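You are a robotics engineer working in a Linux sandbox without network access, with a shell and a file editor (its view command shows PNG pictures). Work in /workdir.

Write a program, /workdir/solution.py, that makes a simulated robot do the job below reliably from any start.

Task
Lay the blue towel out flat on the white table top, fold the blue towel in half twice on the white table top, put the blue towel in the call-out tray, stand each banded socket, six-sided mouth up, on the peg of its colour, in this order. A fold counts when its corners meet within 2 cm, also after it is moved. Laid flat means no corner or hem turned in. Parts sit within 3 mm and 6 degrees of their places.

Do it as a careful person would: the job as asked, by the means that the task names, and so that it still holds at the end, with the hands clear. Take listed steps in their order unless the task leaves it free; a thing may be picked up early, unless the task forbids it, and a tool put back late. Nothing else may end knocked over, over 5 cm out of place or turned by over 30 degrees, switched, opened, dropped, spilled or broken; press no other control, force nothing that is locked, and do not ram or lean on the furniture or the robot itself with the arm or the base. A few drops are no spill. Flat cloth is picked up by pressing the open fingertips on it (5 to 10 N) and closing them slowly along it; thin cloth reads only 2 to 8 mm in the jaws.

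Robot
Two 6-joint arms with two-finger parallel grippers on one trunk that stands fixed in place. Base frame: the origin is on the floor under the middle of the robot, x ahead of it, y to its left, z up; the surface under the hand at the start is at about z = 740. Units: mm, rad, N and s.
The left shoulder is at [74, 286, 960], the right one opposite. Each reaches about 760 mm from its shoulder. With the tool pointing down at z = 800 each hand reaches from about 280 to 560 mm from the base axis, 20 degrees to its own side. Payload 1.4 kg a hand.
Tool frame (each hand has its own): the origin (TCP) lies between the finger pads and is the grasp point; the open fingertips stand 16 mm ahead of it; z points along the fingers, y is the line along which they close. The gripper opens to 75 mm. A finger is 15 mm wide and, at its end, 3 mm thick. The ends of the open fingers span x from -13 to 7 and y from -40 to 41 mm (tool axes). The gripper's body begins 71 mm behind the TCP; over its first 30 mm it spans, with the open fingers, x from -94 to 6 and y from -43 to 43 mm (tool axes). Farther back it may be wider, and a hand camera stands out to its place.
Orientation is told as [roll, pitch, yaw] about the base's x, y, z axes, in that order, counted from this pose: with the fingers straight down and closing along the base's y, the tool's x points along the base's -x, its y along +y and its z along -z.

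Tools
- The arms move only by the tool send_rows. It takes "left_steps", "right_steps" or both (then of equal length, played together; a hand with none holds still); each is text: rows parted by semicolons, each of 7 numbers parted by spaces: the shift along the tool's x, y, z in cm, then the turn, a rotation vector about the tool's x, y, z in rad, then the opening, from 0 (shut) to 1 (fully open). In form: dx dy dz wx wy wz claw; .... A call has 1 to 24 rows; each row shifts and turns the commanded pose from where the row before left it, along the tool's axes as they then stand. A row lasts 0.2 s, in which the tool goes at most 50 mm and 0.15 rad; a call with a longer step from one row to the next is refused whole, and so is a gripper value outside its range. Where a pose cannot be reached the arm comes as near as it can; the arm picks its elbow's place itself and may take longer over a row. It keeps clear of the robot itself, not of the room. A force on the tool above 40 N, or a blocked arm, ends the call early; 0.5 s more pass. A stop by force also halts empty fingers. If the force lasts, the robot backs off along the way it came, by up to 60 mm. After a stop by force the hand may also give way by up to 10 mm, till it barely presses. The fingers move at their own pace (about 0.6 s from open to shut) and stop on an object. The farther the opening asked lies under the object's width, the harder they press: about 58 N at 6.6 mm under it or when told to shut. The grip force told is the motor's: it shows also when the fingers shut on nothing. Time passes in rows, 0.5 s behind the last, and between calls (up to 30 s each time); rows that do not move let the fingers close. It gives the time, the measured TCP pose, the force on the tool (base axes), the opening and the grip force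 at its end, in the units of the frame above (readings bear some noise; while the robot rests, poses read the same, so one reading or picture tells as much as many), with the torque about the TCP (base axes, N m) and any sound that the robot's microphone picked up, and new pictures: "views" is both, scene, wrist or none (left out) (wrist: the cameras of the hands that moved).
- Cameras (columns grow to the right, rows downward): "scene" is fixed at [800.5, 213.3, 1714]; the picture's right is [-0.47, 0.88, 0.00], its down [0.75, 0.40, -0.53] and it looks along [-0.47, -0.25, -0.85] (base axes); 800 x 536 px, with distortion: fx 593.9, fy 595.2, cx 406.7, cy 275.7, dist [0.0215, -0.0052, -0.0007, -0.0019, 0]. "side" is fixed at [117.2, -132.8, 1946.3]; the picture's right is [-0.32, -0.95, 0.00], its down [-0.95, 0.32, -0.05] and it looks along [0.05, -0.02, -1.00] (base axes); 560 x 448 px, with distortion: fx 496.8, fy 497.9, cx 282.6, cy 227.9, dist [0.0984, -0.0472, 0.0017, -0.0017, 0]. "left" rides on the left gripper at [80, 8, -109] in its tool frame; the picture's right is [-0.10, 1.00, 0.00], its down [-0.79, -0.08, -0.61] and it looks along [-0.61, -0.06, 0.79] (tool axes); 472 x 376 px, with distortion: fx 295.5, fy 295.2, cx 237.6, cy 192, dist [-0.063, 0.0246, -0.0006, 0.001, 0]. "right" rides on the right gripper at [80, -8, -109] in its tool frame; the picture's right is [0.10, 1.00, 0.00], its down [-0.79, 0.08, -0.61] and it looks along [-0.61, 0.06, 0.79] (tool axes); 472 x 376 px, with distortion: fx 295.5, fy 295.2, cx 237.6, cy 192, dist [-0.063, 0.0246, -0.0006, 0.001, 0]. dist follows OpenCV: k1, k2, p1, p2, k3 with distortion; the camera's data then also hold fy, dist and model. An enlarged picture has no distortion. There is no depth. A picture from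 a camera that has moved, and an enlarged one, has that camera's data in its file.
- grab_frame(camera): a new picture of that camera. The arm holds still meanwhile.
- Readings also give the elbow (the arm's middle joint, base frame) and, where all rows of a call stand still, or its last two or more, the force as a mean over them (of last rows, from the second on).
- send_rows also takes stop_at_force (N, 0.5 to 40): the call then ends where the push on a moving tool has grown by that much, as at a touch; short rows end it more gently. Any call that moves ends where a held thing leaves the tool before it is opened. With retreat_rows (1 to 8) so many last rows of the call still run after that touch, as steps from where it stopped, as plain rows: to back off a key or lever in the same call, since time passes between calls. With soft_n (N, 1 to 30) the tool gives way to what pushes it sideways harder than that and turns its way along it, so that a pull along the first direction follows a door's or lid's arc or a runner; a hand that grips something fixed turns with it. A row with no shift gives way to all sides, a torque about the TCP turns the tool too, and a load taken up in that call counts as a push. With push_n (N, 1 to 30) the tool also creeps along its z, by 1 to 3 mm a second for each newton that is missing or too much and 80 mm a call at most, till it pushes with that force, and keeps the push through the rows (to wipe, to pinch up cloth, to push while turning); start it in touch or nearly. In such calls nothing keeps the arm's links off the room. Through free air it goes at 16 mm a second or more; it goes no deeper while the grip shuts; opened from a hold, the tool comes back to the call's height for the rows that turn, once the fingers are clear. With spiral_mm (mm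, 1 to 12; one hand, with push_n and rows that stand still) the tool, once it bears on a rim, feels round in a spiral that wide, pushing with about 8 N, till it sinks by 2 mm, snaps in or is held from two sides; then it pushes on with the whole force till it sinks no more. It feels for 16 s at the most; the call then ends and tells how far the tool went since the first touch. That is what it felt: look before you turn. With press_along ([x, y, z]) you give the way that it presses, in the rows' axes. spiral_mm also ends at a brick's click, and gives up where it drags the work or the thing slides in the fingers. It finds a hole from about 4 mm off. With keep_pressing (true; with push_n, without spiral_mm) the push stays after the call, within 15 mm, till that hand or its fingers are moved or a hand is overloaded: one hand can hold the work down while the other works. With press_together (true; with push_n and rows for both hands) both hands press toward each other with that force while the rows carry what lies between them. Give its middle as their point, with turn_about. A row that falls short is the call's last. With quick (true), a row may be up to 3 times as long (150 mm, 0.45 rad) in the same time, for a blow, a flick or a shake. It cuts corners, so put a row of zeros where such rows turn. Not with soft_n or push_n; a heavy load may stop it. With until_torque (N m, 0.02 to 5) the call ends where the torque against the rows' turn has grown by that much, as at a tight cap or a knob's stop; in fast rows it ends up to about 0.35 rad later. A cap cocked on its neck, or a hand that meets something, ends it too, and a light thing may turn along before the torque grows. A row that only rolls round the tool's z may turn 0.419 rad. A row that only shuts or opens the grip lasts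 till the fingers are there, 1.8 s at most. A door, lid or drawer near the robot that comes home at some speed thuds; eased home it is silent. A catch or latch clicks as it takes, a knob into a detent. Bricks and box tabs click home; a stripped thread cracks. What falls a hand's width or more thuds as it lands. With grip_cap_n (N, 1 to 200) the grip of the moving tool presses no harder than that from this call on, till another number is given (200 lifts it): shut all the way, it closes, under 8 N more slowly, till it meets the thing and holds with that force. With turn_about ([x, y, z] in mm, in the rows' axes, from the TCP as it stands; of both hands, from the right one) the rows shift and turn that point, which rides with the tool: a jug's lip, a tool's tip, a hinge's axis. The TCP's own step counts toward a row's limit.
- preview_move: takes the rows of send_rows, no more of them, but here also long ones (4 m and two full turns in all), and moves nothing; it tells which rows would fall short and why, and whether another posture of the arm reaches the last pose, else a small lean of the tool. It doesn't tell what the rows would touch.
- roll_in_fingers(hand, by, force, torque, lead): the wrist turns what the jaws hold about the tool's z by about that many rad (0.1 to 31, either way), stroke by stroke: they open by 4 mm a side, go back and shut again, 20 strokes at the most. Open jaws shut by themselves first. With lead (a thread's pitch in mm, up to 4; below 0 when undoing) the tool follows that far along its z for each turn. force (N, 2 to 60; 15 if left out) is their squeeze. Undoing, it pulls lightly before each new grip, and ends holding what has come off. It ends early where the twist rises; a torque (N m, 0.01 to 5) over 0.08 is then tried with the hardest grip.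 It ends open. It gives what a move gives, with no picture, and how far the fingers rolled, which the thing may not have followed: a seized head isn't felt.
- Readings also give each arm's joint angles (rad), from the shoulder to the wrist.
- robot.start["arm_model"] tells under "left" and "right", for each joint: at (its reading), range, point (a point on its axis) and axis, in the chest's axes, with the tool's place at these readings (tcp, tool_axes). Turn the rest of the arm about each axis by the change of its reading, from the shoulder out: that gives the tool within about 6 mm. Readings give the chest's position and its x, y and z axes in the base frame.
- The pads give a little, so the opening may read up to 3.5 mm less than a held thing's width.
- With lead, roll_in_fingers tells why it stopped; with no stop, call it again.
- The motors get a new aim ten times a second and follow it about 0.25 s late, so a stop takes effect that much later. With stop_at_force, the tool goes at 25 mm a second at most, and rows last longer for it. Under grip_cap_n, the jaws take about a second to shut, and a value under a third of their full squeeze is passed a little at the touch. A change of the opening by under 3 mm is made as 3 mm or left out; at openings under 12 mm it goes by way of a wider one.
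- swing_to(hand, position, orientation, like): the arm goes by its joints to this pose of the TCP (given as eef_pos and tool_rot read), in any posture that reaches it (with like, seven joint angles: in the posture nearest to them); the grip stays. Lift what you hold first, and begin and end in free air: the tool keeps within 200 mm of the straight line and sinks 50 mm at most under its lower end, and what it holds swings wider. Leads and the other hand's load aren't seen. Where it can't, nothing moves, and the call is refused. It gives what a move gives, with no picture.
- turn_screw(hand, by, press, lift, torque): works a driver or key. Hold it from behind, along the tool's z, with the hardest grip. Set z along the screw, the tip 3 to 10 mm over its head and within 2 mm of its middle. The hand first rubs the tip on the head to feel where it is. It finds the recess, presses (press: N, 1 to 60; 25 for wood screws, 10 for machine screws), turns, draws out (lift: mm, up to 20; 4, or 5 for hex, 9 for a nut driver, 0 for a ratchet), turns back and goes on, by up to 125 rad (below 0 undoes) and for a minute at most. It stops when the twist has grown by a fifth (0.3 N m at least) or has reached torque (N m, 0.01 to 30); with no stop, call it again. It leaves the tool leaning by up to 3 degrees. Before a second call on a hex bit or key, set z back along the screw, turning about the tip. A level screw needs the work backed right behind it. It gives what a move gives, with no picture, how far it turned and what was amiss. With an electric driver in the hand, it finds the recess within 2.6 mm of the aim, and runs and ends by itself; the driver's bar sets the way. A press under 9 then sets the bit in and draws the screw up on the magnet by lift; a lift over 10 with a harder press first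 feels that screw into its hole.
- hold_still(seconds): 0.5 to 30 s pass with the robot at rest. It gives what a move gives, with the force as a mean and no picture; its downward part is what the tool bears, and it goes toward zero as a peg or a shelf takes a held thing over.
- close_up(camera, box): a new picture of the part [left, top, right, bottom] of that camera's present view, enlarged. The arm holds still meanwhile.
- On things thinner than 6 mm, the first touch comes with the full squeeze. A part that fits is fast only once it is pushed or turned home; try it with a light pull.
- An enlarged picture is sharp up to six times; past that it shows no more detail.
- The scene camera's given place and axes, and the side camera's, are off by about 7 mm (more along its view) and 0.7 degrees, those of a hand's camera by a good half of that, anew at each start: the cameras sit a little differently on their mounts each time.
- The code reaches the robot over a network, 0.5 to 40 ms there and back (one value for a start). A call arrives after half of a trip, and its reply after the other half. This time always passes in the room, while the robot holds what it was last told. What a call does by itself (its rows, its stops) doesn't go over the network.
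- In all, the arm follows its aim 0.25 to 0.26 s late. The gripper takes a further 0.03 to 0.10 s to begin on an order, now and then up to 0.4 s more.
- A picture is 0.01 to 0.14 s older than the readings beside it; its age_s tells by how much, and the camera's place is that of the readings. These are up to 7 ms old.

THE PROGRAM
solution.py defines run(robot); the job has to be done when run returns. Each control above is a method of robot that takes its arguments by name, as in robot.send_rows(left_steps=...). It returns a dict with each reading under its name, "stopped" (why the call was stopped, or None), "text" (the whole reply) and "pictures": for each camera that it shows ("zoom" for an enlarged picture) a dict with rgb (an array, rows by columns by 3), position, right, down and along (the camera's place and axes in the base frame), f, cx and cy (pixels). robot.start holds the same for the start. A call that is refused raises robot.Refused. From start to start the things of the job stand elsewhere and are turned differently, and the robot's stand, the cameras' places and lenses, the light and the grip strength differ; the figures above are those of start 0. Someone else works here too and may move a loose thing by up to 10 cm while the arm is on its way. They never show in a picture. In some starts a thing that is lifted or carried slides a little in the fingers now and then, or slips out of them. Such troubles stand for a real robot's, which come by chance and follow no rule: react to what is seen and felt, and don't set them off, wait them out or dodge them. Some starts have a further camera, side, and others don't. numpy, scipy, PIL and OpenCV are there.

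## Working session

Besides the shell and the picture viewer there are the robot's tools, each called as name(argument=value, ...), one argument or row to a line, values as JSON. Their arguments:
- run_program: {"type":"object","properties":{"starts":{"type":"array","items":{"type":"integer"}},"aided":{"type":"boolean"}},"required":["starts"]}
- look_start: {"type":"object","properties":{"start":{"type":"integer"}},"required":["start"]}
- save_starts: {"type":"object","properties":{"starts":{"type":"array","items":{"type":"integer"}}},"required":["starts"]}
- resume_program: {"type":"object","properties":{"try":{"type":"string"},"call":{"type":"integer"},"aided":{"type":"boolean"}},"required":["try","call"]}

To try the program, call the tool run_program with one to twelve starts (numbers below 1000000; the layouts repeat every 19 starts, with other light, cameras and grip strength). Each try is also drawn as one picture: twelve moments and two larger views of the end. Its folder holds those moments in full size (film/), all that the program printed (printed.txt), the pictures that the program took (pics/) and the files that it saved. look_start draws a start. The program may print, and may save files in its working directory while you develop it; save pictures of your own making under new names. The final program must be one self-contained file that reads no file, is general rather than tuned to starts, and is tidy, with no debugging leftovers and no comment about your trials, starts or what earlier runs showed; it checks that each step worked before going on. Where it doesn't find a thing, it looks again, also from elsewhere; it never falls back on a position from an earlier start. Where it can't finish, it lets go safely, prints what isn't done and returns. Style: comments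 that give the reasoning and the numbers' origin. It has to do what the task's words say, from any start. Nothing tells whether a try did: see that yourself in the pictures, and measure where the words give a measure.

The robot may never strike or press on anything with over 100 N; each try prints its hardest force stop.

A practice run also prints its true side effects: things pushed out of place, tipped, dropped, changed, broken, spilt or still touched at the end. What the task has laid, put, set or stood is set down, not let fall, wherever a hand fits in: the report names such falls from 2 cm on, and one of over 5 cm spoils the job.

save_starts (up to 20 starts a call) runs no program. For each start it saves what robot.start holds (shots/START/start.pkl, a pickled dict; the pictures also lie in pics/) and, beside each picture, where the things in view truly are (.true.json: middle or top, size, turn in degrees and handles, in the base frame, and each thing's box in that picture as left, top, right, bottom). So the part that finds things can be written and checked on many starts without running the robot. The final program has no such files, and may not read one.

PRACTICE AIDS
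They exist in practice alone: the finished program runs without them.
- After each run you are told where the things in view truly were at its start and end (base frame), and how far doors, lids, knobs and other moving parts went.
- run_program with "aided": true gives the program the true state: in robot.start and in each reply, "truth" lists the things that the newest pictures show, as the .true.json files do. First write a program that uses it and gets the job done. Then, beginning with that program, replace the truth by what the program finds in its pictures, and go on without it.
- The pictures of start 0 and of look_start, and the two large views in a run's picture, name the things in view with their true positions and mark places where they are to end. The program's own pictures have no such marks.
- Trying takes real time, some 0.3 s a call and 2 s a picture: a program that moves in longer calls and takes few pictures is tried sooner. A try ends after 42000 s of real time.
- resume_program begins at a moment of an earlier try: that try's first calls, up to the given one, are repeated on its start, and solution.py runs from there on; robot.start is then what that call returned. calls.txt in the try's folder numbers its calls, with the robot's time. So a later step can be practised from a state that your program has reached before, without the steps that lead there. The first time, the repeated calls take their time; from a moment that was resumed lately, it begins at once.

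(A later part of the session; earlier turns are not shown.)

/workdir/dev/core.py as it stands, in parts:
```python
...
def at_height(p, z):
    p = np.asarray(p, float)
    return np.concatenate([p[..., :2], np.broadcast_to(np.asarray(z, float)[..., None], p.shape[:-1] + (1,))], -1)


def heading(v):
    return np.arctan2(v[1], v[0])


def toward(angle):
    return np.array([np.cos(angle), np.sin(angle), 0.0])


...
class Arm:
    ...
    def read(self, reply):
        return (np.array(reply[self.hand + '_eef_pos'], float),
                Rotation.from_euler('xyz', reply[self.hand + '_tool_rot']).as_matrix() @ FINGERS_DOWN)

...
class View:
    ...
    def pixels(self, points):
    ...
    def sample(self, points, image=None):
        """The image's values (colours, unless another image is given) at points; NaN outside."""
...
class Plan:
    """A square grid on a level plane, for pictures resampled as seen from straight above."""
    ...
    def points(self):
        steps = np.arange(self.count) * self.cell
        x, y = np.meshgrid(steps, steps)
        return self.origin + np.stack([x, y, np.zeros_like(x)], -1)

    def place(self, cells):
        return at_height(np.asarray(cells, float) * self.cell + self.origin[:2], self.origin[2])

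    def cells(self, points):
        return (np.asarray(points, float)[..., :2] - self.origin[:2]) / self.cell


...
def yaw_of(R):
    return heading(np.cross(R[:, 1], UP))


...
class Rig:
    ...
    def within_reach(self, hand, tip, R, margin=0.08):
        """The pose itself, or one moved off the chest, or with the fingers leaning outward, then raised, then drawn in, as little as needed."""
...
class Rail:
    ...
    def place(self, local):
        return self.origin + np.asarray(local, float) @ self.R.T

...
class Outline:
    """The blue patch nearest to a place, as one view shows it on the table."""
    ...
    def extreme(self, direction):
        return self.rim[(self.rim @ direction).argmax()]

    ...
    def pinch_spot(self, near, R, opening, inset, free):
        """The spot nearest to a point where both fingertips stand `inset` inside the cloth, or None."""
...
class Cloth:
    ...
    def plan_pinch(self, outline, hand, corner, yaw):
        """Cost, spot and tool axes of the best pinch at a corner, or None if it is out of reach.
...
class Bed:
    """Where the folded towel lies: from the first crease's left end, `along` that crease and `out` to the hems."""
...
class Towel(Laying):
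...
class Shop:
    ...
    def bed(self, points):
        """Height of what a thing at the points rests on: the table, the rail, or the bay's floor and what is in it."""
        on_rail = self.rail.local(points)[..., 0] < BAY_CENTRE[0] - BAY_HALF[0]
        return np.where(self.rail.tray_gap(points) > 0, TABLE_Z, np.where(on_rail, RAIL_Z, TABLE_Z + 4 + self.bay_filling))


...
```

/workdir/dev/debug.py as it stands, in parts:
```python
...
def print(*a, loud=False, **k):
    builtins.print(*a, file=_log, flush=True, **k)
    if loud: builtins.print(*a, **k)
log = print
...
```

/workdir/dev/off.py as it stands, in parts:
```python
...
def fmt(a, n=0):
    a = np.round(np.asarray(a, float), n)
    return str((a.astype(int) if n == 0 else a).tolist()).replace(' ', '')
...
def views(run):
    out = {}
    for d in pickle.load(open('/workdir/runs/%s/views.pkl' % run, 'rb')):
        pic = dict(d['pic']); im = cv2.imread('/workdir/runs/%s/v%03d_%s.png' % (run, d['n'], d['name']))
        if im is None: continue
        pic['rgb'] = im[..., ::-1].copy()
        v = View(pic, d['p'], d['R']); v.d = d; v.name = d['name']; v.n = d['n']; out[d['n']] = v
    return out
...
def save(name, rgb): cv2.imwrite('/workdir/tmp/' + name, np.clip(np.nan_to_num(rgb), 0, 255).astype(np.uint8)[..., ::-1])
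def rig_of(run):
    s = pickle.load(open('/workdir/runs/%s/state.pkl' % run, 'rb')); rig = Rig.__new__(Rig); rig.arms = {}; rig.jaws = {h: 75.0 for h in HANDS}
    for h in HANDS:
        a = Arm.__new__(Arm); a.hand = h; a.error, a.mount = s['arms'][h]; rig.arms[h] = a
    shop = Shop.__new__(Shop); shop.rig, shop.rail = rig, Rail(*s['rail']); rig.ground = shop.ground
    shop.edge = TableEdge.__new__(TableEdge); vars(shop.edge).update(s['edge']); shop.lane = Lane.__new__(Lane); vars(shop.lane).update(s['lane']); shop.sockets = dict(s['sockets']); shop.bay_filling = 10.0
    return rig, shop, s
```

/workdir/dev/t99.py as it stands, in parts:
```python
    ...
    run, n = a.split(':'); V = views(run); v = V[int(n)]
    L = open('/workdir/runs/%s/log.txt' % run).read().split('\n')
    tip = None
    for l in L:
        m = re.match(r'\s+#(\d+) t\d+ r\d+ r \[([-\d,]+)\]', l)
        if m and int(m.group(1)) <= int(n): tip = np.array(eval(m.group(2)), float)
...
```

```bash
cd /workdir; cat src/30_rig.py
```

```text
# ----------------------------------------------------------------------------------------------
# Moving and looking, in the true frame
# ----------------------------------------------------------------------------------------------

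class GiveUp(Exception):
    """The job cannot be carried on; the text says why."""


FULL_OPENING = 75.0
FINGER_END = np.array([-3.0, 0.0, 16.0])  # middle of the fingers' ends in the tool frame (task)
FINGER_APEX = np.array([[6.0, -39.3, 16.0], [6.0, 39.3, 16.0]])  # the open fingers' corners nearest the camera
ROWS_PER_CALL = 24
FELL_SHORT, LOST = 'fell short', 'left the tool'  # how moves end early; the second is the robot's own wording
ROW_TURN = 0.12  # rad a row, under the 0.15 allowed
CHEST = np.array([[-130.0, -430.0, 800.0], [165.0, 430.0, 860.0]])  # the plate that bears the arms, from pictures
# Points on the gripper's body (task), on the wrist behind it and on the camera's case, in the tool frame.
HAND_HULL = np.array([(x, y, z) for xs, ys, zs in (((-94, -44, 6), (-43, 0, 43), (-71, -101)), ((-85, 0), (-40, 40), (-140, -200)),
                                                   ((66, 97), (-24, 24), (-97, -125))) for x in xs for y in ys for z in zs], float)
FINGER_BASES = np.array([(x, y, -65) for x in (-88, -40, 0) for y in (-38, 38)], float)  # with the jaws shut, from pictures
JAW_SLIDES = np.array([(x, y, z) for x in (-60, 0) for y in (-70, 70) for z in (-60, -100)], float)  # with the jaws open


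# The robot keeps a padded hand, whatever its opening, off a box round the chest. The box and the padding's spheres
# (x, y, z, radius in the tool frame) are fitted to what preview_move tells, and agree with that to 5 mm.
GUARDED = np.array([[-130.0, -430.0, 795.0], [157.0, 430.0, 854.0]])
PADDING = np.vstack([np.linspace(a, b, 4) * [1, way, 1, 1] for way in (-1, 1) for a, b in (
    ((-6, 21, 12, 27), (-14, 35, -49, 39)), ((-14, 35, -49, 39), (-89, 57, -57, 14)), ((84, 0, -117, 19), (68, 17, -107, 14)))])


def chest_gap(points, box=CHEST):
    return np.linalg.norm(np.maximum(np.maximum(box[0] - points, points - box[1]), 0), axis=-1)


def guard_gap(tcp, R):
    return (chest_gap(tcp + PADDING[:, :3] @ R.T, GUARDED) - PADDING[:, 3]).min()


def skirting(tcp, R):
    """The pose, moved ahead as far as it takes for the robot to let the hand past the chest."""
    return next((tcp + ahead * AHEAD for ahead in range(0, 80, 2) if guard_gap(tcp + ahead * AHEAD, R) > 8), tcp), R


def yaw_of(R):
    return heading(np.cross(R[:, 1], UP))


def hull(tip, R, points=HAND_HULL):
    return tip + (points - FINGER_END) @ R.T


def pose_between(a, b, share):
    return a[0] + share * (b[0] - a[0]), a[1] @ rot(share * rotvec(a[1].T @ b[1]))


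def row_share(a, b):
    """How much of a row's 50 mm and 0.15 rad a step takes."""
    return max(np.linalg.norm(b[0] - a[0]) / 49, np.linalg.norm(rotvec(a[1].T @ b[1])) / 0.147)


class Rig:
    """The robot with calibrated poses. A hand's pose is (place of the fingers' end, tool axes)."""

    def __init__(self, robot):
        self.robot = robot
        self.reply = robot.start
        self.arms = {hand: Arm(hand, robot.start) for hand in HANDS}
        self.fixed = {name: View(picture) for name, picture in robot.start['pictures'].items() if name not in HANDS}
        self.lenses = {name: View(picture) for name, picture in robot.start['pictures'].items()}
        self.jaws = {hand: FULL_OPENING for hand in HANDS}
        self.ground = lambda points: TABLE_Z  # height of what stands under the points, once that is known
        self.at_rest = True

    def call(self, control, **arguments):
        reply = getattr(self.robot, control)(**arguments)
        if 'left_eef_pos' in reply:
            self.reply = reply
        return reply

    def joints(self, hand):
        return joints_for(hand, *self.arms[hand].read(self.reply))

    def pose(self, hand):
        p, R = self.arms[hand].true_pose(self.joints(hand))
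        return p + R @ FINGER_END, R

    def tip(self, hand):
        return self.pose(hand)[0]

    def axes(self, hand):
        return self.pose(hand)[1]

    def opening(self, hand):
        return self.reply[hand + '_opening']

    def joints_at(self, hand, tip, R):
        return self.arms[hand].motor_joints(tip - R @ FINGER_END, R)

    def room(self, hand, tip, R, opening=FULL_OPENING):
        """How freely the hand takes the pose: rad to a joint's stop, with 100 mm to chest or table counted as 1."""
        q = self.joints_at(hand, tip, R)
        joints = min((q - JOINT_LOW).min(), (JOINT_HIGH - q).min())
        if joints < 0:
            return joints
        points, guard = hull(tip, R), np.inf
        if points[:, 0].min() < GUARDED[1, 0] + 100:  # the robot goes by its motors' readings
            links, axes = chain(hand, q)
            guard = guard_gap(links[4], axes)
        mast = dist(tip - 257 * R[:, 2], [0, 0]) - 130  # the wrist must stay off the post between the shoulders
        shoulder = min(dist(part[part[:, 2] < 1050], SHOULDER[hand]).min(initial=200) - least  # and the hand off its arm's foot
                       for part, least in ((points, 70), (hull(tip, R, JAW_SLIDES), 97)))
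        low = np.vstack([points, hull(tip, R, FINGER_BASES + np.sign(FINGER_BASES) * [0, opening / 2, 0])])
        gap = min(guard, chest_gap(points).min(), (low[:, 2] - self.ground(low)).min(), mast, shoulder)
        return min(joints, gap / 100)

    def body(self, hand, tip, R):
        """Points all along the arm and round the hand."""
        points, _ = chain(hand, self.joints_at(hand, tip, R))
        return np.vstack([np.linspace(a, b, 5) for a, b in zip(points, points[1:])] + [hull(tip, R)])

    def arm_gap(self, poses):
        """Between the two arms. Under some 45 mm the robot holds them back, and does not tell."""
        left, right = (self.body(hand, *(poses.get(hand) or self.pose(hand))) for hand in HANDS)
        return np.linalg.norm(left[:, None] - right, axis=-1).min()

    def leg(self, hand, begin, end, count):
        """Motor joints along a straight line, or along an even joint move if the line leaves the reach."""
        parts = np.arange(1, count + 1) / count
        line = np.array([self.joints_at(hand, *pose_between(begin, end, share)) for share in parts])
        first = self.joints_at(hand, *begin)
        jumps = np.abs(np.diff(np.vstack([first, line]), axis=0)).max()
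        if (line > JOINT_LOW).all() and (line < JOINT_HIGH).all() and jumps < 0.5:
            return line
        return first + parts[:, None] * (np.clip(line[-1], JOINT_LOW + 0.02, JOINT_HIGH - 0.02) - first)

    def move(self, paths, speed=200.0, rest=0):
        """Leads the hands through their poses together, at `speed` mm a second at most.

        Each move starts from the measured pose, so what the soft joints fell short of before is
        made good. Returns why the move ended early, or None.
        """
        paths = {hand: [self.pose(hand)] + [self.within_reach(hand, *pose, margin=0.0) for pose in path] for hand, path in paths.items()}
        poses = {hand: [self.arms[hand].read(self.reply)] for hand in paths}
        for k in range(1, max(map(len, paths.values()))):
            ends = {hand: (path[min(k - 1, len(path) - 1)], path[min(k, len(path) - 1)]) for hand, path in paths.items()}
            count, over = 1, max(max(np.linalg.norm(b[0] - a[0]) / (0.2 * speed),
                                     np.linalg.norm(rotvec(a[1].T @ b[1])) / ROW_TURN) for a, b in ends.values())
            for _ in range(4):  # where the joints lead, the hand goes farther than the straight line
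                count = int(np.clip(np.ceil(count * over), 1, 100))
                legs = {hand: [(points[4], R) for points, R in (chain(hand, q) for q in self.leg(hand, *ends[hand], count))]
                        for hand in paths}
                legs = {hand: [skirting(*pose) for pose in leg[:-1]] + leg[-1:] for hand, leg in legs.items()}
                over = max(row_share(a, b) for hand in paths for a, b in zip(poses[hand][-1:] + legs[hand], legs[hand]))
                if over <= 1:
                    break
            for step in range(count):
                parts = int(np.ceil(max(row_share(poses[hand][-1], legs[hand][step]) for hand in paths) + 1e-6))
                for hand in paths:
                    poses[hand] += [pose_between(poses[hand][-1], legs[hand][step], (part + 1) / parts) for part in range(parts)]
        rows = {hand: [np.r_[a[1].T @ (b[0] - a[0]) / 10, rotvec(a[1].T @ b[1]), self.jaws[hand] / FULL_OPENING]
                       for a, b in zip(chain_, chain_[1:] + chain_[-1:] * rest)] for hand, chain_ in poses.items()}
        for first in range(0, max(map(len, rows.values())), ROWS_PER_CALL):
            stopped = self.send({hand: part[first:first + ROWS_PER_CALL] for hand, part in rows.items()})
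            # A row that falls short ends its call unannounced, and later rows would start from the wrong place.
            off = max(row_share(self.arms[hand].read(self.reply), chain_[:first + ROWS_PER_CALL + 1][-1]) for hand, chain_ in poses.items())
            if stopped or off > 0.7:
                log('FELL SHORT' if not stopped else 'stopped', '%.1f' % off)
                return stopped or FELL_SHORT
        return None

    def send(self, rows, **options):
        self.at_rest = False
        steps = {hand + '_steps': ';'.join(' '.join('%.5f' % v for v in (*row[:6], np.clip(row[6], 0, 1))) for row in part)
                 for hand, part in rows.items()}
        return self.call('send_rows', **steps, **options)['stopped']

    def go(self, hand, tip, R=None, **options):
        return self.move({hand: [(np.asarray(tip, float), self.axes(hand) if R is None else R)]}, **options)

    def shift(self, hands, by, **options):
        hands = [hands] if isinstance(hands, str) else hands
        return self.move({hand: [(self.tip(hand) + by, self.axes(hand))] for hand in hands}, **options)

    def set_jaws(self, hands, openings, **options):
        """One row for each opening (mm) while the hands stand still."""
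        hands = [hands] if isinstance(hands, str) else hands
        self.jaws.update({hand: openings[-1] for hand in hands})
        return self.send({hand: [np.r_[np.zeros(6), o / FULL_OPENING] for o in openings] for hand in hands}, **options)

    def camera_pose(self, name):
        if name in HANDS:
            return self.arms[name].camera_pose(self.joints(name))
        return self.fixed[name].p, self.fixed[name].R

    def steady(self, name):
        """A picture is older than the readings, so a hand's camera must be at rest for its pose to be known."""
        if name in HANDS and not self.at_rest:
            self.call('hold_still', seconds=0.5)
            self.at_rest = True

    def look(self, name):
        self.steady(name)
        picture = self.call('grab_frame', camera=name)['pictures'][name]
        return View(picture, *self.camera_pose(name))

    def outlook(self, name):
        """The camera's present pose and lens, without taking a picture."""
        return View(self.lenses[name].picture, *self.camera_pose(name))

    def look_at(self, name, points):
        """An enlarged picture that just holds the points, as far as the camera covers them."""
        self.steady(name)
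        whole = self.outlook(name)
        uv = np.clip(whole.pixels(points).reshape(-1, 2), 0, whole.size)
        share = np.clip((np.ptp(uv, axis=0) / whole.size).max(), 1 / 6, 1)  # sharp up to six times (task)
        half = share * whole.size / 2
        middle = np.clip((uv.min(0) + uv.max(0)) / 2, half, whole.size - half)
        box = [int(v) for v in np.r_[middle - half, middle + half]]
        picture = self.call('close_up', camera=name, box=box)['pictures']['zoom']
        return View(picture, *self.camera_pose(name))

    def parked(self, hand):
        """Swung out and back, an arm hides nothing of the table, not even from a camera over the robot's back."""
        yaw = 2.1 if hand == 'left' else -2.1
        return at_height(SHOULDER[hand] + 315 * toward(yaw), 940), aim(yaw)

    def park(self, hands=HANDS):
        """Parks the hands together, one by one if they stop each other, and by their joints if an arm has got stuck."""
        def away(group):
            return [hand for hand in group if np.linalg.norm(self.tip(hand) - self.parked(hand)[0]) > 30]

        for group in [hands] + [[hand] for hand in hands] * 2:
            if away(group):
                self.jaws.update({hand: FULL_OPENING for hand in away(group)})
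                self.move({hand: self.way_to(hand, *self.parked(hand)) for hand in away(group)}, speed=240)
        for hand in away(hands):
            if self.tip(hand)[2] > TABLE_Z + 100:  # the swing may sink by 50 mm (task)
                points, R = chain(hand, self.joints_at(hand, *self.parked(hand)))
                with suppress(self.robot.Refused):
                    self.call('swing_to', hand=hand, position=points[4].tolist(), like=list(self.robot.start[hand + '_joint angles']),
                              orientation=Rotation.from_matrix(R @ FINGERS_DOWN).as_euler('xyz').tolist())
                log('SWUNG', hand, fmt(self.tip(hand)))

    def way_to(self, hand, tip, R, over=TABLE_Z + 130):
        """Poses that rise, travel and sink. The default height clears even the crumpled towel.

        The travel keeps on an arc round the shoulder, as a straight line could cut the chest.
        """
        now, R0 = self.pose(hand)
        way = []
        if now[2] < over - 15:
            way.append(self.within_reach(hand, at_height(now, over), R0))
        a, b = now - SHOULDER[hand], tip - SHOULDER[hand]
        if abs(wrap(heading(b) - heading(a))) > 0.9:
            q = (self.joints_at(hand, *(way[-1] if way else (now, R0)))
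                 + self.joints_at(hand, *self.within_reach(hand, at_height(tip, max(over, tip[2])), R))) / 2
            p, middle = self.arms[hand].true_pose(q)
            p = p + middle @ FINGER_END
            way.append(self.within_reach(hand, at_height(p, max(p[2], over)), middle))
        if tip[2] < over - 15:
            way.append(self.within_reach(hand, at_height(tip, over), R))
        return way + [(tip, R)]

    def within_reach(self, hand, tip, R, margin=0.08):
        """The pose itself, or one moved off the chest, or with the fingers leaning outward, then raised, then drawn in, as little as needed."""
        for ahead in range(0, 45 if chest_gap(tip) < 100 else 1, 4):
            if self.room(hand, tip + ahead * AHEAD, R, self.jaws[hand]) > margin:
                return tip + ahead * AHEAD, R
        outward = unit(at_height(tip - SHOULDER[hand], 0))
        for short in (0, 25, 50, 100):
            for rise in range(0, 100, 12):
                for lean in np.arange(0, 1.5, 0.05):
                    pose = tip + rise * UP - short * outward, rot(np.cross(outward, UP) * lean) @ R
                    if self.room(hand, *pose, self.jaws[hand]) > margin:
                        return pose
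        return tip, R

    def reached(self, hand, tip):
        return np.linalg.norm(self.tip(hand) - tip) < 15  # the soft joints rest up to a centimetre off (task)

    def clear_of_fingers(self, hand, view, points):
        """Which points the hand's camera sees past its open fingers."""
        place, axes = self.arms[hand].camera_in_tool()
        sight = (points - view.p) @ view.R @ axes.T
        # Where the sight lines pass the fingers' face that is turned to the camera.
        _, y, z = np.moveaxis(place + sight * ((FINGER_APEX[0, 0] - place[0]) / np.minimum(sight[..., :1], -1e-3)), -1, 0)
        return view.shows(points) & ((z > 24) | ((np.abs(y) < 32) & (z > -30)))

    def carry_poses(self, hand, points, yaw):
        """Poses through the points with one yaw, as near to the wanted one as the arm allows."""
        best = (np.inf, None)
        for turn in sorted(np.arange(-3.0, 3.1, 0.2), key=abs):
            poses = [self.within_reach(hand, point, aim(yaw + turn)) for point in points]
            miss = max(np.linalg.norm(pose[0] - point) + 1000 * (self.room(hand, *pose) < 0.05) for pose, point in zip(poses, points))
            best = min(best, (miss + 25 * abs(turn), poses), key=lambda choice: choice[0])
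            if best[0] <= 25 * abs(turn) + 5:
                break
        return best[1]

    def least_lean(self, hand, points, yaw):
        """The least lean with which level jaws reach all the points, or None."""
        for lean in list(np.arange(0, 0.85, 0.05)) + [-0.1, -0.2, -0.3]:
            if all(self.room(hand, point, aim(yaw, lean)) > 0.06 for point in points):
                return lean
        return None
```

```bash
cd /workdir/dev; for s in 40 48 47; do grep -E "^survey at|^flat\?|^     towel" ../runs/126_start$s/log.txt | awk '/^survey/{n=$3} /^     towel/{o=$3} /^flat/{if ($6>0.85) printf "%s:%s/%s ", n, $6, o}'; echo; done; cat off.py | head -50
```

```text
259:0.904/0.98 445:0.891/0.97 545:0.904/1.0 645:0.885/0.98 828:0.909/0.98 880:0.865/0.96 980:0.898/0.99 1082:0.859/0.88 1136:0.905/1.0 1187:0.909/1.0 
146:0.889/0.89 163:0.928/0.92 180:0.928/0.92 204:0.931/0.92 252:1.015/1.0 555:0.995/0.99 813:0.923/0.93 830:0.983/0.98 879:0.954/0.95 896:0.976/0.97 913:0.988/0.98 930:0.995/0.99 944:0.996/0.99 991:0.990/0.99 1008:0.993/0.99 1032:0.857/0.85 1083:0.865/0.86 1100:0.901/0.88 1117:0.898/0.88 1166:0.888/0.88 1183:0.914/0.91 1200:0.926/0.92 1217:0.926/0.92 1243:0.899/0.89 1260:0.933/0.93 1277:0.933/0.93 
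262:0.978/0.98 626:1.003/1.0 
import sys, pickle, glob, json
sys.path.insert(0, '/workdir/dev')
from core import *
np.set_printoptions(suppress=True, linewidth=200, precision=1)
def fmt(a, n=0):
    a = np.round(np.asarray(a, float), n)
    return str((a.astype(int) if n == 0 else a).tolist()).replace(' ', '')
import core
core.fmt = fmt; core.Q = {}; core.log = lambda *a, **k: None
def views(run):
    out = {}
    for d in pickle.load(open('/workdir/runs/%s/views.pkl' % run, 'rb')):
        pic = dict(d['pic']); im = cv2.imread('/workdir/runs/%s/v%03d_%s.png' % (run, d['n'], d['name']))
        if im is None: continue
        pic['rgb'] = im[..., ::-1].copy()
        v = View(pic, d['p'], d['R']); v.d = d; v.name = d['name']; v.n = d['n']; out[d['n']] = v
    return out
def start(n): return pickle.load(open('/workdir/shots/%d/start.pkl' % n, 'rb'))
def save(name, rgb): cv2.imwrite('/workdir/tmp/' + name, np.clip(np.nan_to_num(rgb), 0, 255).astype(np.uint8)[..., ::-1])
def rig_of(run):
    s = pickle.load(open('/workdir/runs/%s/state.pkl' % run, 'rb')); rig = Rig.__new__(Rig); rig.arms = {}; rig.jaws = {h: 75.0 for h in HANDS}
    for h in HANDS:
        a = Arm.__new__(Arm); a.hand = h; a.error, a.mount = s['arms'][h]; rig.arms[h] = a
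    shop = Shop.__new__(Shop); shop.rig, shop.rail = rig, Rail(*s['rail']); rig.ground = shop.ground
    shop.edge = TableEdge.__new__(TableEdge); vars(shop.edge).update(s['edge']); shop.lane = Lane.__new__(Lane); vars(shop.lane).update(s['lane']); shop.sockets = dict(s['sockets']); shop.bay_filling = 10.0
    return rig, shop, s
```

```bash
cd /workdir/dev; cat > t100.py <<'EOF'
"""t100.py RUN:n ... : whole view with the outline drawn"""
from off import *
out = []
for a in sys.argv[1:]:
    run, n = a.split(':'); v = views(run)[int(n)]; rig, shop, s = rig_of(run)
    c = v.d['corners']; o = Outline(v, c.mean(0), 440, shop.rail.covers); im = v.rgb.copy()
    for u in v.pixels(o.rim[::3]).astype(int): cv2.circle(im, tuple(u), 1, (255, 0, 0), -1)
    cv2.putText(im, a, (5, 15), 0, .5, (255, 255, 0), 1); out.append(cv2.resize(im, (533, 357)))
while len(out) % 3: out.append(out[0] * 0)
save('a.png', np.vstack([np.hstack(out[k:k + 3]) for k in range(0, len(out), 3)]))
EOF
python3 t100.py 126_start40:259 126_start40:545 126_start40:1236 126_start48:1217 126_start48:1277 126_start42:60 2>&1 | tail -3; ls ../runs/126_start40 | tail -2
```

```text
v998_left.png
views.pkl
```

View /workdir/tmp/a.png

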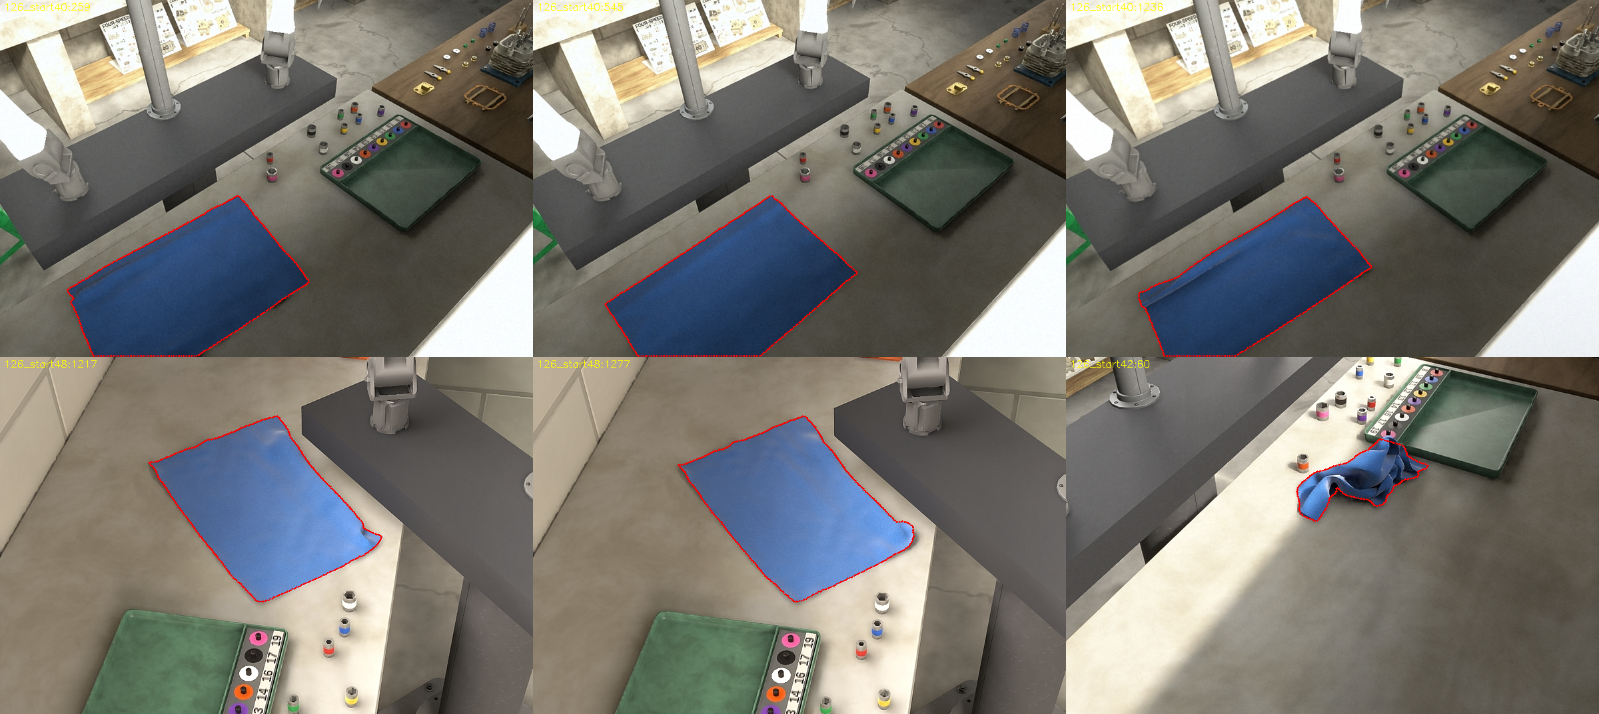

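```bash
cd /workdir/dev; sed -n '/^def snap/,/^def [a-z]*(/p' debug.py | head -30; cat > t101.py <<'EOF'
from off import *
import re
out = []
for a in sys.argv[1:]:
    run, n = a.split(':'); V = views(run); v = V[int(n)]
    L = open('/workdir/runs/%s/log.txt' % run).read().split('\n'); tip = None
    for l in L:
        m = re.match(r'\s+#(\d+) t\d+ r\d+ r \[([-\d,]+)\]', l)
        if m and int(m.group(1)) > int(n): break
        if m: tip = np.array(eval(m.group(2)), float)
        if l.startswith('fold2'): bed = Bed(np.array(eval(l.split()[1]), float), toward(np.radians(float(l.split()[2]))))
    mid = bed.place(330, 60) if (tip - bed.corner) @ bed.along > 200 else bed.place(40, 60)
    u = v.pixels(mid); h = np.linalg.norm(v.pixels(mid + [0, 170, 0]) - u); size = 800; s = size / 2 / h
    im = cv2.warpAffine(v.rgb, np.array([[s, 0, size / 2 - s * u[0]], [0, s, size * .35 - s * u[1]]]), (size, int(size * .7)), flags=cv2.INTER_CUBIC)
    P = lambda p: tuple(((v.pixels(p) - u) * s + [size / 2, size * .35]).astype(int))
    cv2.polylines(im, [np.array([P(bed.place(x, y, 2)) for x, y in ((0, 0), (435, 0), (435, 146), (0, 146))])], True, (255, 0, 0), 1)
    cv2.circle(im, P(tip), 4, (0, 255, 0), 1); cv2.line(im, P(tip), P(at_height(tip, 742)), (0, 255, 0), 1)
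    for k, c in enumerate(v.d['corners']): cv2.circle(im, P(c), 3, (255, 255, 0), 1); cv2.putText(im, str(k), P(c), 0, .5, (255, 255, 0), 1)
    cv2.putText(im, a, (5, 15), 0, .5, (255, 255, 0), 1); out.append(im)
while len(out) % 2: out.append(out[0] * 0)
save('a.png', np.vstack([np.hstack(out[k:k + 2]) for k in range(0, len(out), 2)]))
EOF
python3 t101.py 126_start50:907 126_start50:911 126_start50:915 126_start53:261
```

```text
def snap(t, what, bed=None):
    rig = t.rig; c = np.mean([rig.tip(h) for h in HANDS if t.holds(h)] or [t.middle], 0)
    rig.look_at('scene', [at_height(c, z) + (x, y, 0) for x in (-150, 150) for y in (-200, 200) for z in (740, 880)])
    Dbg.bed = bed = bed or getattr(Dbg, 'bed', None); c = true_corners(False)
    if bed is None or c is None: print('SNAP', what, Dbg.n, end=''); return true_corners()
    A = np.array([bed.along, bed.out, UP]); f = lambda p: fmt((p - bed.corner) @ A.T)
    print('SNAP', what, Dbg.n, f(c), ' '.join('%s%s o%.1f' % (h[0], f(rig.tip(h)), rig.opening(h)) for h in HANDS if dist(rig.tip(h), rig.parked(h)[0]) > 40), 'gap %.0f' % rig.arm_gap({}), loud=Q.get('loud', False))
def guarded(f):
```

View /workdir/tmp/a.png

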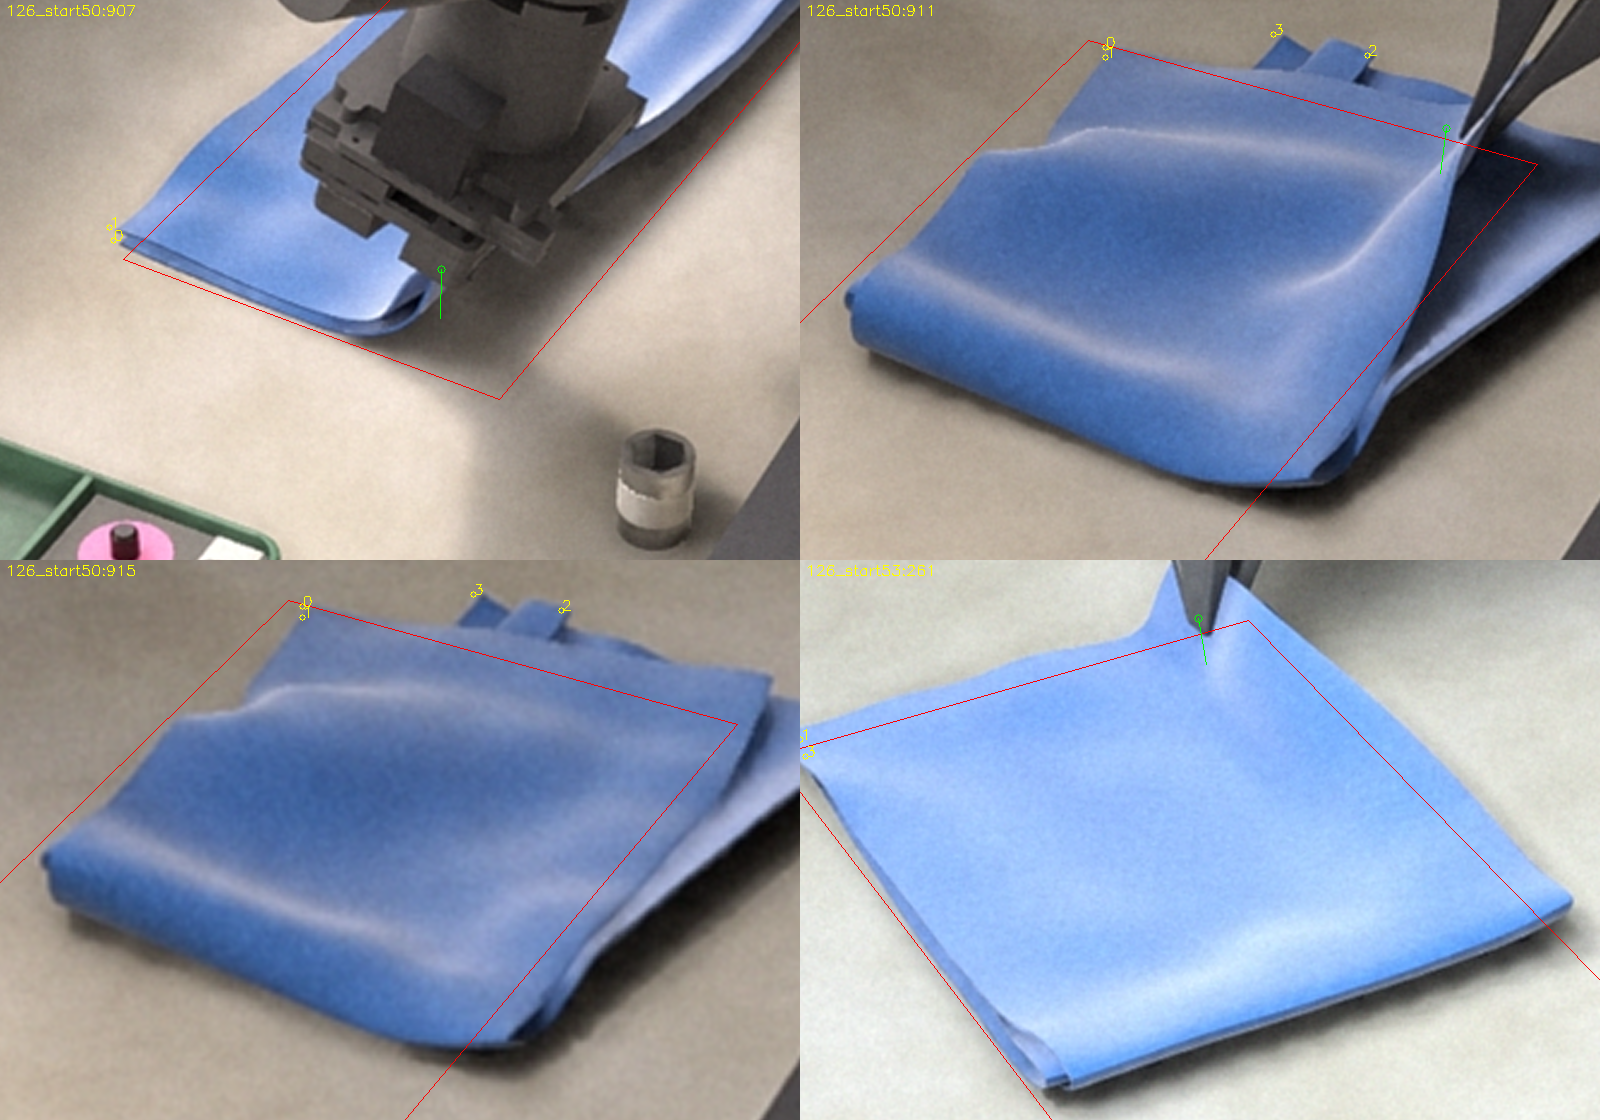

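```bash
cd /workdir/dev; cat > t102.py <<'EOF'
"""each first fold: rounds before, true face, last diagonals, corner heights in the strip, outcome"""
import sys, glob, re, pickle, numpy as np
for d in sorted(glob.glob('/workdir/runs/1[12]*_start*')):
    try: L = open(d + '/log.txt').read().split('\n'); lane = pickle.load(open(d + '/state.pkl', 'rb'))['lane']
    except Exception: continue
    A = np.array([lane['side'], lane['out']]); rounds = 0; diag = None; cur = None; rows = []
    if not any(l.startswith('LAY') for l in L): continue
    for l in L:
        if l.startswith('     towel'): c = np.array(eval(l.split()[1]), float)
        if l.startswith('LAY'): rounds += 1
        if l.startswith('diagonals'): diag = l.split()[1]
        if l.startswith('flat?'):
            r = (c - c.mean(0)) @ A.T; order = [int(np.argmax(r @ w)) for w in ((-1, -1), (1, -1), (1, 1), (-1, 1))]; flat = c.copy()
        if l.startswith('fold1'): cur = ['%s n%d %s d%s flatz %s' % (d.split('/')[-1].replace('_start', ':'), rounds, 'gB'[order[0] % 2], diag, (flat[order, 2] - 741).astype(int).tolist())]; rows.append(cur)
        if l.startswith('RES state') and cur is not None:
            a = l.split(); ds = [int(x) for x in a[7::2]]
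            cur.append('| S%s %s z%s' % (l[9], max(ds[:2]) if l[9] == '1' and max(ds[:2]) < 200 else max(ds), (c[order, 2] - 741).astype(int).tolist()))
    for r in rows: print(' '.join(r[:3] + r[3:][-1:]).replace(', ', ','))
EOF
python3 t102.py | cut -c1-170
```

```text
113:11 n2 B dNone flatz [0,0,0,0] | S1 13 z[0,0,0,2] | S2 16 z[3,0,0,4] | S3 34 z[9,4,4,11]
113:12 n2 B dNone flatz [21,0,0,5] | S1 30 z[0,0,0,5] | S2 34 z[22,0,0,1] | S3 42 z[27,4,4,6]
113:16 n2 B dNone flatz [0,0,24,0] | S1 33 z[0,0,25,1] | S2 28 z[18,0,1,0] | S3 24 z[22,4,5,7]
113:16 n6 B dNone flatz [13,0,12,0] | S1 31 z[0,1,14,0] | S2 32 z[18,0,2,2] | S3 31 z[21,4,6,7]
113:17 n6 B dNone flatz [0,3,0,0] | S1 9 z[0,0,1,1] | S2 18 z[3,0,1,0] | S3 16 z[7,4,5,6]
113:2 n3 B dNone flatz [16,0,7,5] | S1 15 z[0,0,11,6] | S2 25 z[18,0,3,10] | S3 33 z[23,4,10,14]
113:3 n2 B dNone flatz [0,0,8,0] | S1 13 z[0,0,9,1] | S2 21 z[3,0,1,2] | S3 14 z[10,4,7,8]
113:4 n5 g dNone flatz [0,16,4,0] | S0 517 z[0,17,1,0]
113:4 n8 g dNone flatz [0,15,7,19] | S1 21 z[0,0,7,20] | S2 15 z[4,0,1,3] | S3 12 z[9,4,6,7]
113:5 n4 g dNone flatz [0,1,2,0] | S1 5 z[0,0,4,2] | S2 6 z[6,0,3,4] | S3 5 z[9,4,7,8]
113:7 n3 g dNone flatz [1,0,0,14] | S1 20 z[0,0,1,15] | S2 13 z[4,0,1,3] | S3 10 z[9,4,5,7]
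113:9 n3 B dNone flatz [0,0,6,0] | S1 14 z[0,0,6,1] | S1 14 z[0,0,6,1] | S1 14 z[0,0,6,1]
113:9 n8 g dNone flatz [4,0,0,9] | S1 15 z[0,0,0,11] | S2 13 z[8,0,1,2] | S3 11 z[12,4,5,7]
124:19 n7 g d19.8 flatz [1,0,0,0] | S1 18 z[0,15,18,0] | S2 17 z[9,0,2,6] | S3 15 z[14,4,6,11]
124:20 n4 g d13.3 flatz [0,0,5,0] | S1 11 z[0,0,7,2] | S2 17 z[4,0,2,2] | S3 13 z[8,4,6,7]
124:25 n5 g d5.7 flatz [3,0,0,0] | S1 6 z[0,0,1,1] | S2 7 z[7,0,2,3] | S3 5 z[9,4,6,7]
124:27 n5 g d7.8 flatz [0,0,0,0] | S1 6 z[1,0,2,0] | S2 18 z[8,0,2,7] | S3 14 z[13,4,6,11]
124:29 n4 g d6.7 flatz [2,0,0,0] | S1 7 z[0,0,1,1] | S2 14 z[6,0,1,3] | S3 12 z[10,4,6,7]
124:30 n13 g d15.9 flatz [2,7,0,8] | S1 16 z[0,0,1,11] | S2 15 z[9,0,2,1] | S3 15 z[14,4,5,5]
124:32 n7 g d19.4 flatz [0,5,2,0] | S1 48 z[0,0,5,0] | S2 20 z[20,0,1,13] | S3 18 z[19,4,5,17]
124:33 n5 g d3.2 flatz [0,0,11,0] | S1 5 z[0,8,12,0] | S2 10 z[7,1,3,5] | S3 9 z[11,5,7,9]
124:36 n2 g d2.8 flatz [0,0,0,0] | S1 7 z[0,0,4,1] | S2 8 z[5,0,2,4] | S3 6 z[9,4,6,8]
124:37 n5 B d3.2 flatz [0,0,8,0] | S1 11 z[0,0,9,0] | S2 24 z[5,0,2,5]
124:37 n23 B d-20.2 flatz [21,0,10,2] | S1 46 z[0,5,10,0] | S2 61 z[18,2,3,2] | S3 71 z[22,9,8,9]
126:41 n14 B d6.4 flatz [0,0,0,8] | S1 10 z[0,0,0,10] | S2 22 z[7,0,0,1] | S3 18 z[10,4,4,4]
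126:43 n12 B d2.9 flatz [0,0,0,0] | S1 4 z[0,1,2,2] | S2 14 z[4,1,2,4] | S3 15 z[8,5,6,7]
126:45 n20 g d7.3 flatz [1,0,0,0] | S1 7 z[0,3,3,0] | S2 17 z[6,0,2,3] | S3 16 z[10,4,6,8]
126:48 n5 g d11.8 flatz [0,0,0,0] | S1 9 z[0,0,1,2]
126:49 n19 g d5.9 flatz [0,6,5,0] | S1 11 z[0,0,8,0] | S2 19 z[10,0,5,8] | S3 17 z[15,4,9,13]
126:50 n21 g d10.2 flatz [0,0,13,0] | S1 12 z[0,5,16,0] | S2 79 z[1,7,10,0]
126:50 n24 g d9.0 flatz [0,0,16,0] | S1 16 z[0,4,19,1] | S2 76 z[4,4,16,1]
126:53 n4 g d6.9 flatz [2,0,1,0] | S1 9 z[0,0,3,0] | S2 10 z[6,0,2,4] | S3 7 z[9,4,6,7]
126:54 n5 g d4.1 flatz [0,3,1,0] | S1 5 z[0,0,4,1] | S2 9 z[6,0,3,4] | S3 9 z[11,4,6,9]
126:56 n3 g d8.0 flatz [0,6,0,7] | S1 11 z[0,0,1,7] | S2 12 z[6,0,2,3] | S3 9 z[10,4,5,7]
```

```bash
cd /workdir/dev; cat > t103.py <<'EOF'
"""failed rounds: the calls between the survey and the LAY line, tersely"""
import sys, re
for run in sys.argv[1:]:
    L = open('/workdir/runs/%s/log.txt' % run).read().split('\n'); last = 0
    for i, l in enumerate(L):
        if l.startswith('flat?'): last = i
        if l.startswith('LAY') and l.split()[2] in ('None', 'False') and any(x.startswith('near hem') for x in L[last:i]):
            print(run, L[last - 1].strip()[:110]); print('  ', L[last + 1][:100])
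            for x in L[last + 2:i][-7:]: print('     ', x.strip()[:130])
EOF
python3 t103.py 126_start41 126_start43 126_start45 | cut -c1-140 | head -75
```

```text
126_start41 towel [[146,-585,741],[377,-604,749],[436,-182,741],[196,-154,741]] 0.83 top 760.0 apart ['242', '497']
   near hem [[196,-155,742],[148,-582,742]] 430 inward False
      #234 t471 r5 l [241,-175,805] F[2,-4,2] o75.0 g0
      #237 t473 r3 l [228,-208,870] F[-3,9,-1] o71.9 g0
      #238 t474 r3 l [228,-210,838] F[2,-8,0] o71.9 g0
      #239 t475 r1 l [228,-209,832] F[-4,11,-1] o71.9 g0
      #240 t477 r8 l [226,-210,794] F[-2,6,0] o71.9 g0
      #241 t478 r15 l [226,-210,794] F[-2,6,0] o71.9 g0
      #242 t479 r3 l [227,-209,848] F[1,2,-2] o0.0 g44
126_start41 towel [[171,-587,741],[368,-605,750],[436,-183,741],[163,-160,741]] 0.83 top 776.0 apart ['274', '490']
   near hem [[164,-160,742],[165,-593,742]] 433 None False
      #251 t499 r24 l [340,155,889] F[-4,1,0] o75.0 g0
      #252 t501 r11 l [243,-170,802] F[-1,-1,1] o75.0 g0
126_start41 towel [[171,-587,741],[368,-605,750],[436,-183,741],[163,-160,741]] 0.83 top 776.0 apart ['274', '490']
   near hem [[165,-160,742],[165,-593,742]] 433 None False
      #259 t517 r24 l [338,156,896] F[0,0,0] o75.0 g0
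      #260 t520 r11 l [242,-170,808] F[-1,5,0] o75.0 g0
126_start43 towel [[320,-657,741],[430,-648,745],[442,-229,744],[366,-246,748]] 0.69 top 759.0 apart ['110', '445']
   near hem [[338,-226,742],[302,-655,742]] 431 outward True
      #203 t425 r24 l [398,116,880] F[-4,2,-1] o75.0 g0
      #204 t428 r10 l [359,-203,799] F[-2,2,2] o75.0 g0
126_start43 towel [[320,-657,741],[430,-648,745],[442,-229,744],[366,-246,748]] 0.69 top 759.0 apart ['110', '445']
   near hem [[338,-227,742],[303,-655,742]] 429 None True
      #211 t443 r24 l [402,117,888] F[-4,2,-2] o75.0 g0
      #212 t445 r10 l [362,-204,809] F[-4,2,0] o75.0 g0
126_start45 towel [[442,-195,770],[284,-204,764],[241,-621,741],[410,-614,753]] 0.67 top 770.0 apart ['170', '471']
   near hem [[280,-199,742],[242,-617,742]] 420 outward False
      #205 t391 r3 l [316,-236,752] F[-4,8,1] o48.1 g0 | r [278,-609,754] F[0,1,0] o48.1 g0
      #206 t392 r1 l [318,-234,749] F[4,-10,3] o48.1 g0 | r [277,-610,747] F[1,0,2] o48.1 g0
      #207 t394 r8 l [316,-236,747] F[2,-2,10] o48.1 g0
      #208 t396 r8 r [277,-609,743] F[2,-2,10] o47.8 g0
      #209 t425 r12 l [318,-245,746] F[2,-3,10] o0.0 g37 | r [278,-605,743] F[0,-2,11] o2.3 g54
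      #210 t426 r2 l [319,-236,754] F[4,-9,-2] o0.0 g37 | r [276,-610,760] F[1,-1,-2] o2.3 g54
      #211 t428 r8 l [308,-193,807] F[3,-7,0] o75.1 g0
126_start45 towel [[447,-190,742],[378,-206,763],[260,-593,741],[405,-611,744]] 0.57 top 768.0 apart ['146', '444']
   near hem [[359,-204,742],[260,-589,742]] 397 outward False
      #509 t1054 r24 l [413,181,884] F[0,0,1] o74.8 g0
      #510 t1056 r11 l [385,-179,806] F[0,0,0] o74.8 g0
126_start45 towel [[447,-190,742],[378,-206,763],[260,-593,741],[405,-611,744]] 0.57 top 768.0 apart ['146', '444']
   near hem [[360,-203,742],[260,-589,742]] 399 None False
      #517 t1072 r24 l [418,183,889] F[5,0,1] o74.8 g0
      #518 t1074 r11 l [390,-177,810] F[1,0,1] o74.8 g0
```

```bash
cd /workdir/dev; cat > t104.py <<'EOF'
from off import *
out = []
for a in sys.argv[1:]:
    run, n, hand = a.split(':'); V = views(run); rig, shop, s = rig_of(run); n = int(n)
    ns = max(k for k in V if k <= n and V[k].name == 'side'); nh = min(k for k in V if k > n and V[k].name == hand)
    t = Towel.__new__(Towel); t.shop, t.rig, t.lane = shop, rig, shop.lane; rig.arm_gap = lambda p: 999
    o = Outline(V[ns], V[ns].d['corners'].mean(0), 440, shop.rail.covers); lane = shop.lane
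    ends = [o.extreme(-lane.out + way * lane.side) for way in (-1, 1)]; end = ends[hand == 'right']
    cost, spot, R = t.plan_pinch(o, hand, end, heading(ends[1] - ends[0]))
    near = Outline(V[nh], spot, 130, shop.rail.covers, least_area=1200); exact = near.pinch_spot(end, R, 48, 9, shop.free_for_fingers)
    print(a, 'end', fmt(end), 'spot', fmt(spot), 'yaw %.2f' % yaw_of(R), 'exact', exact is not None and fmt(exact), exact is not None and fmt(rig.within_reach(hand, at_height(exact, 740), R, margin=0.04)[0]))
    for v, oo in ((V[ns], o), (V[nh], near)):
        pl = Plan(at_height(spot, 742), 130, 0.65); im = np.ascontiguousarray(np.nan_to_num(v.sample(pl.points())).astype(np.uint8))
        C = lambda p: tuple(int(x) for x in pl.cells(p))
        for p in oo.rim[::3]: cv2.circle(im, C(p), 1, (255, 0, 0), -1)
        cv2.circle(im, C(end), 4, (255, 255, 0), 1); cv2.line(im, C(spot - 24 * R[:, 1]), C(spot + 24 * R[:, 1]), (0, 255, 0), 1)
        if exact is not None: cv2.line(im, C(exact - 24 * R[:, 1]), C(exact + 24 * R[:, 1]), (255, 0, 255), 1)
        out.append(im)
while len(out) % 4: out.append(out[0] * 0)
save('a.png', np.vstack([np.hstack(out[k:k + 4]) for k in range(0, len(out), 4)]))
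EOF
python3 t104.py 126_start43:203:left 126_start45:509:left 126_start41:251:left 126_start45:196:left
```

```text
126_start43:203:left end [338,-226,742] spot [368,-246,742] yaw -1.40 exact [410,-252,742] [410,-252,752]
126_start45:509:left end [357,-206,742] spot [389,-220,742] yaw -1.57 exact [391,-284,742] [391,-284,740]
126_start41:251:left end [165,-160,742] spot [241,-182,742] yaw -1.57 exact [219,-202,742] [219,-202,740]
126_start45:196:left end [279,-199,742] spot [307,-219,742] yaw -1.66 exact [315,-235,742] [315,-235,740]
```

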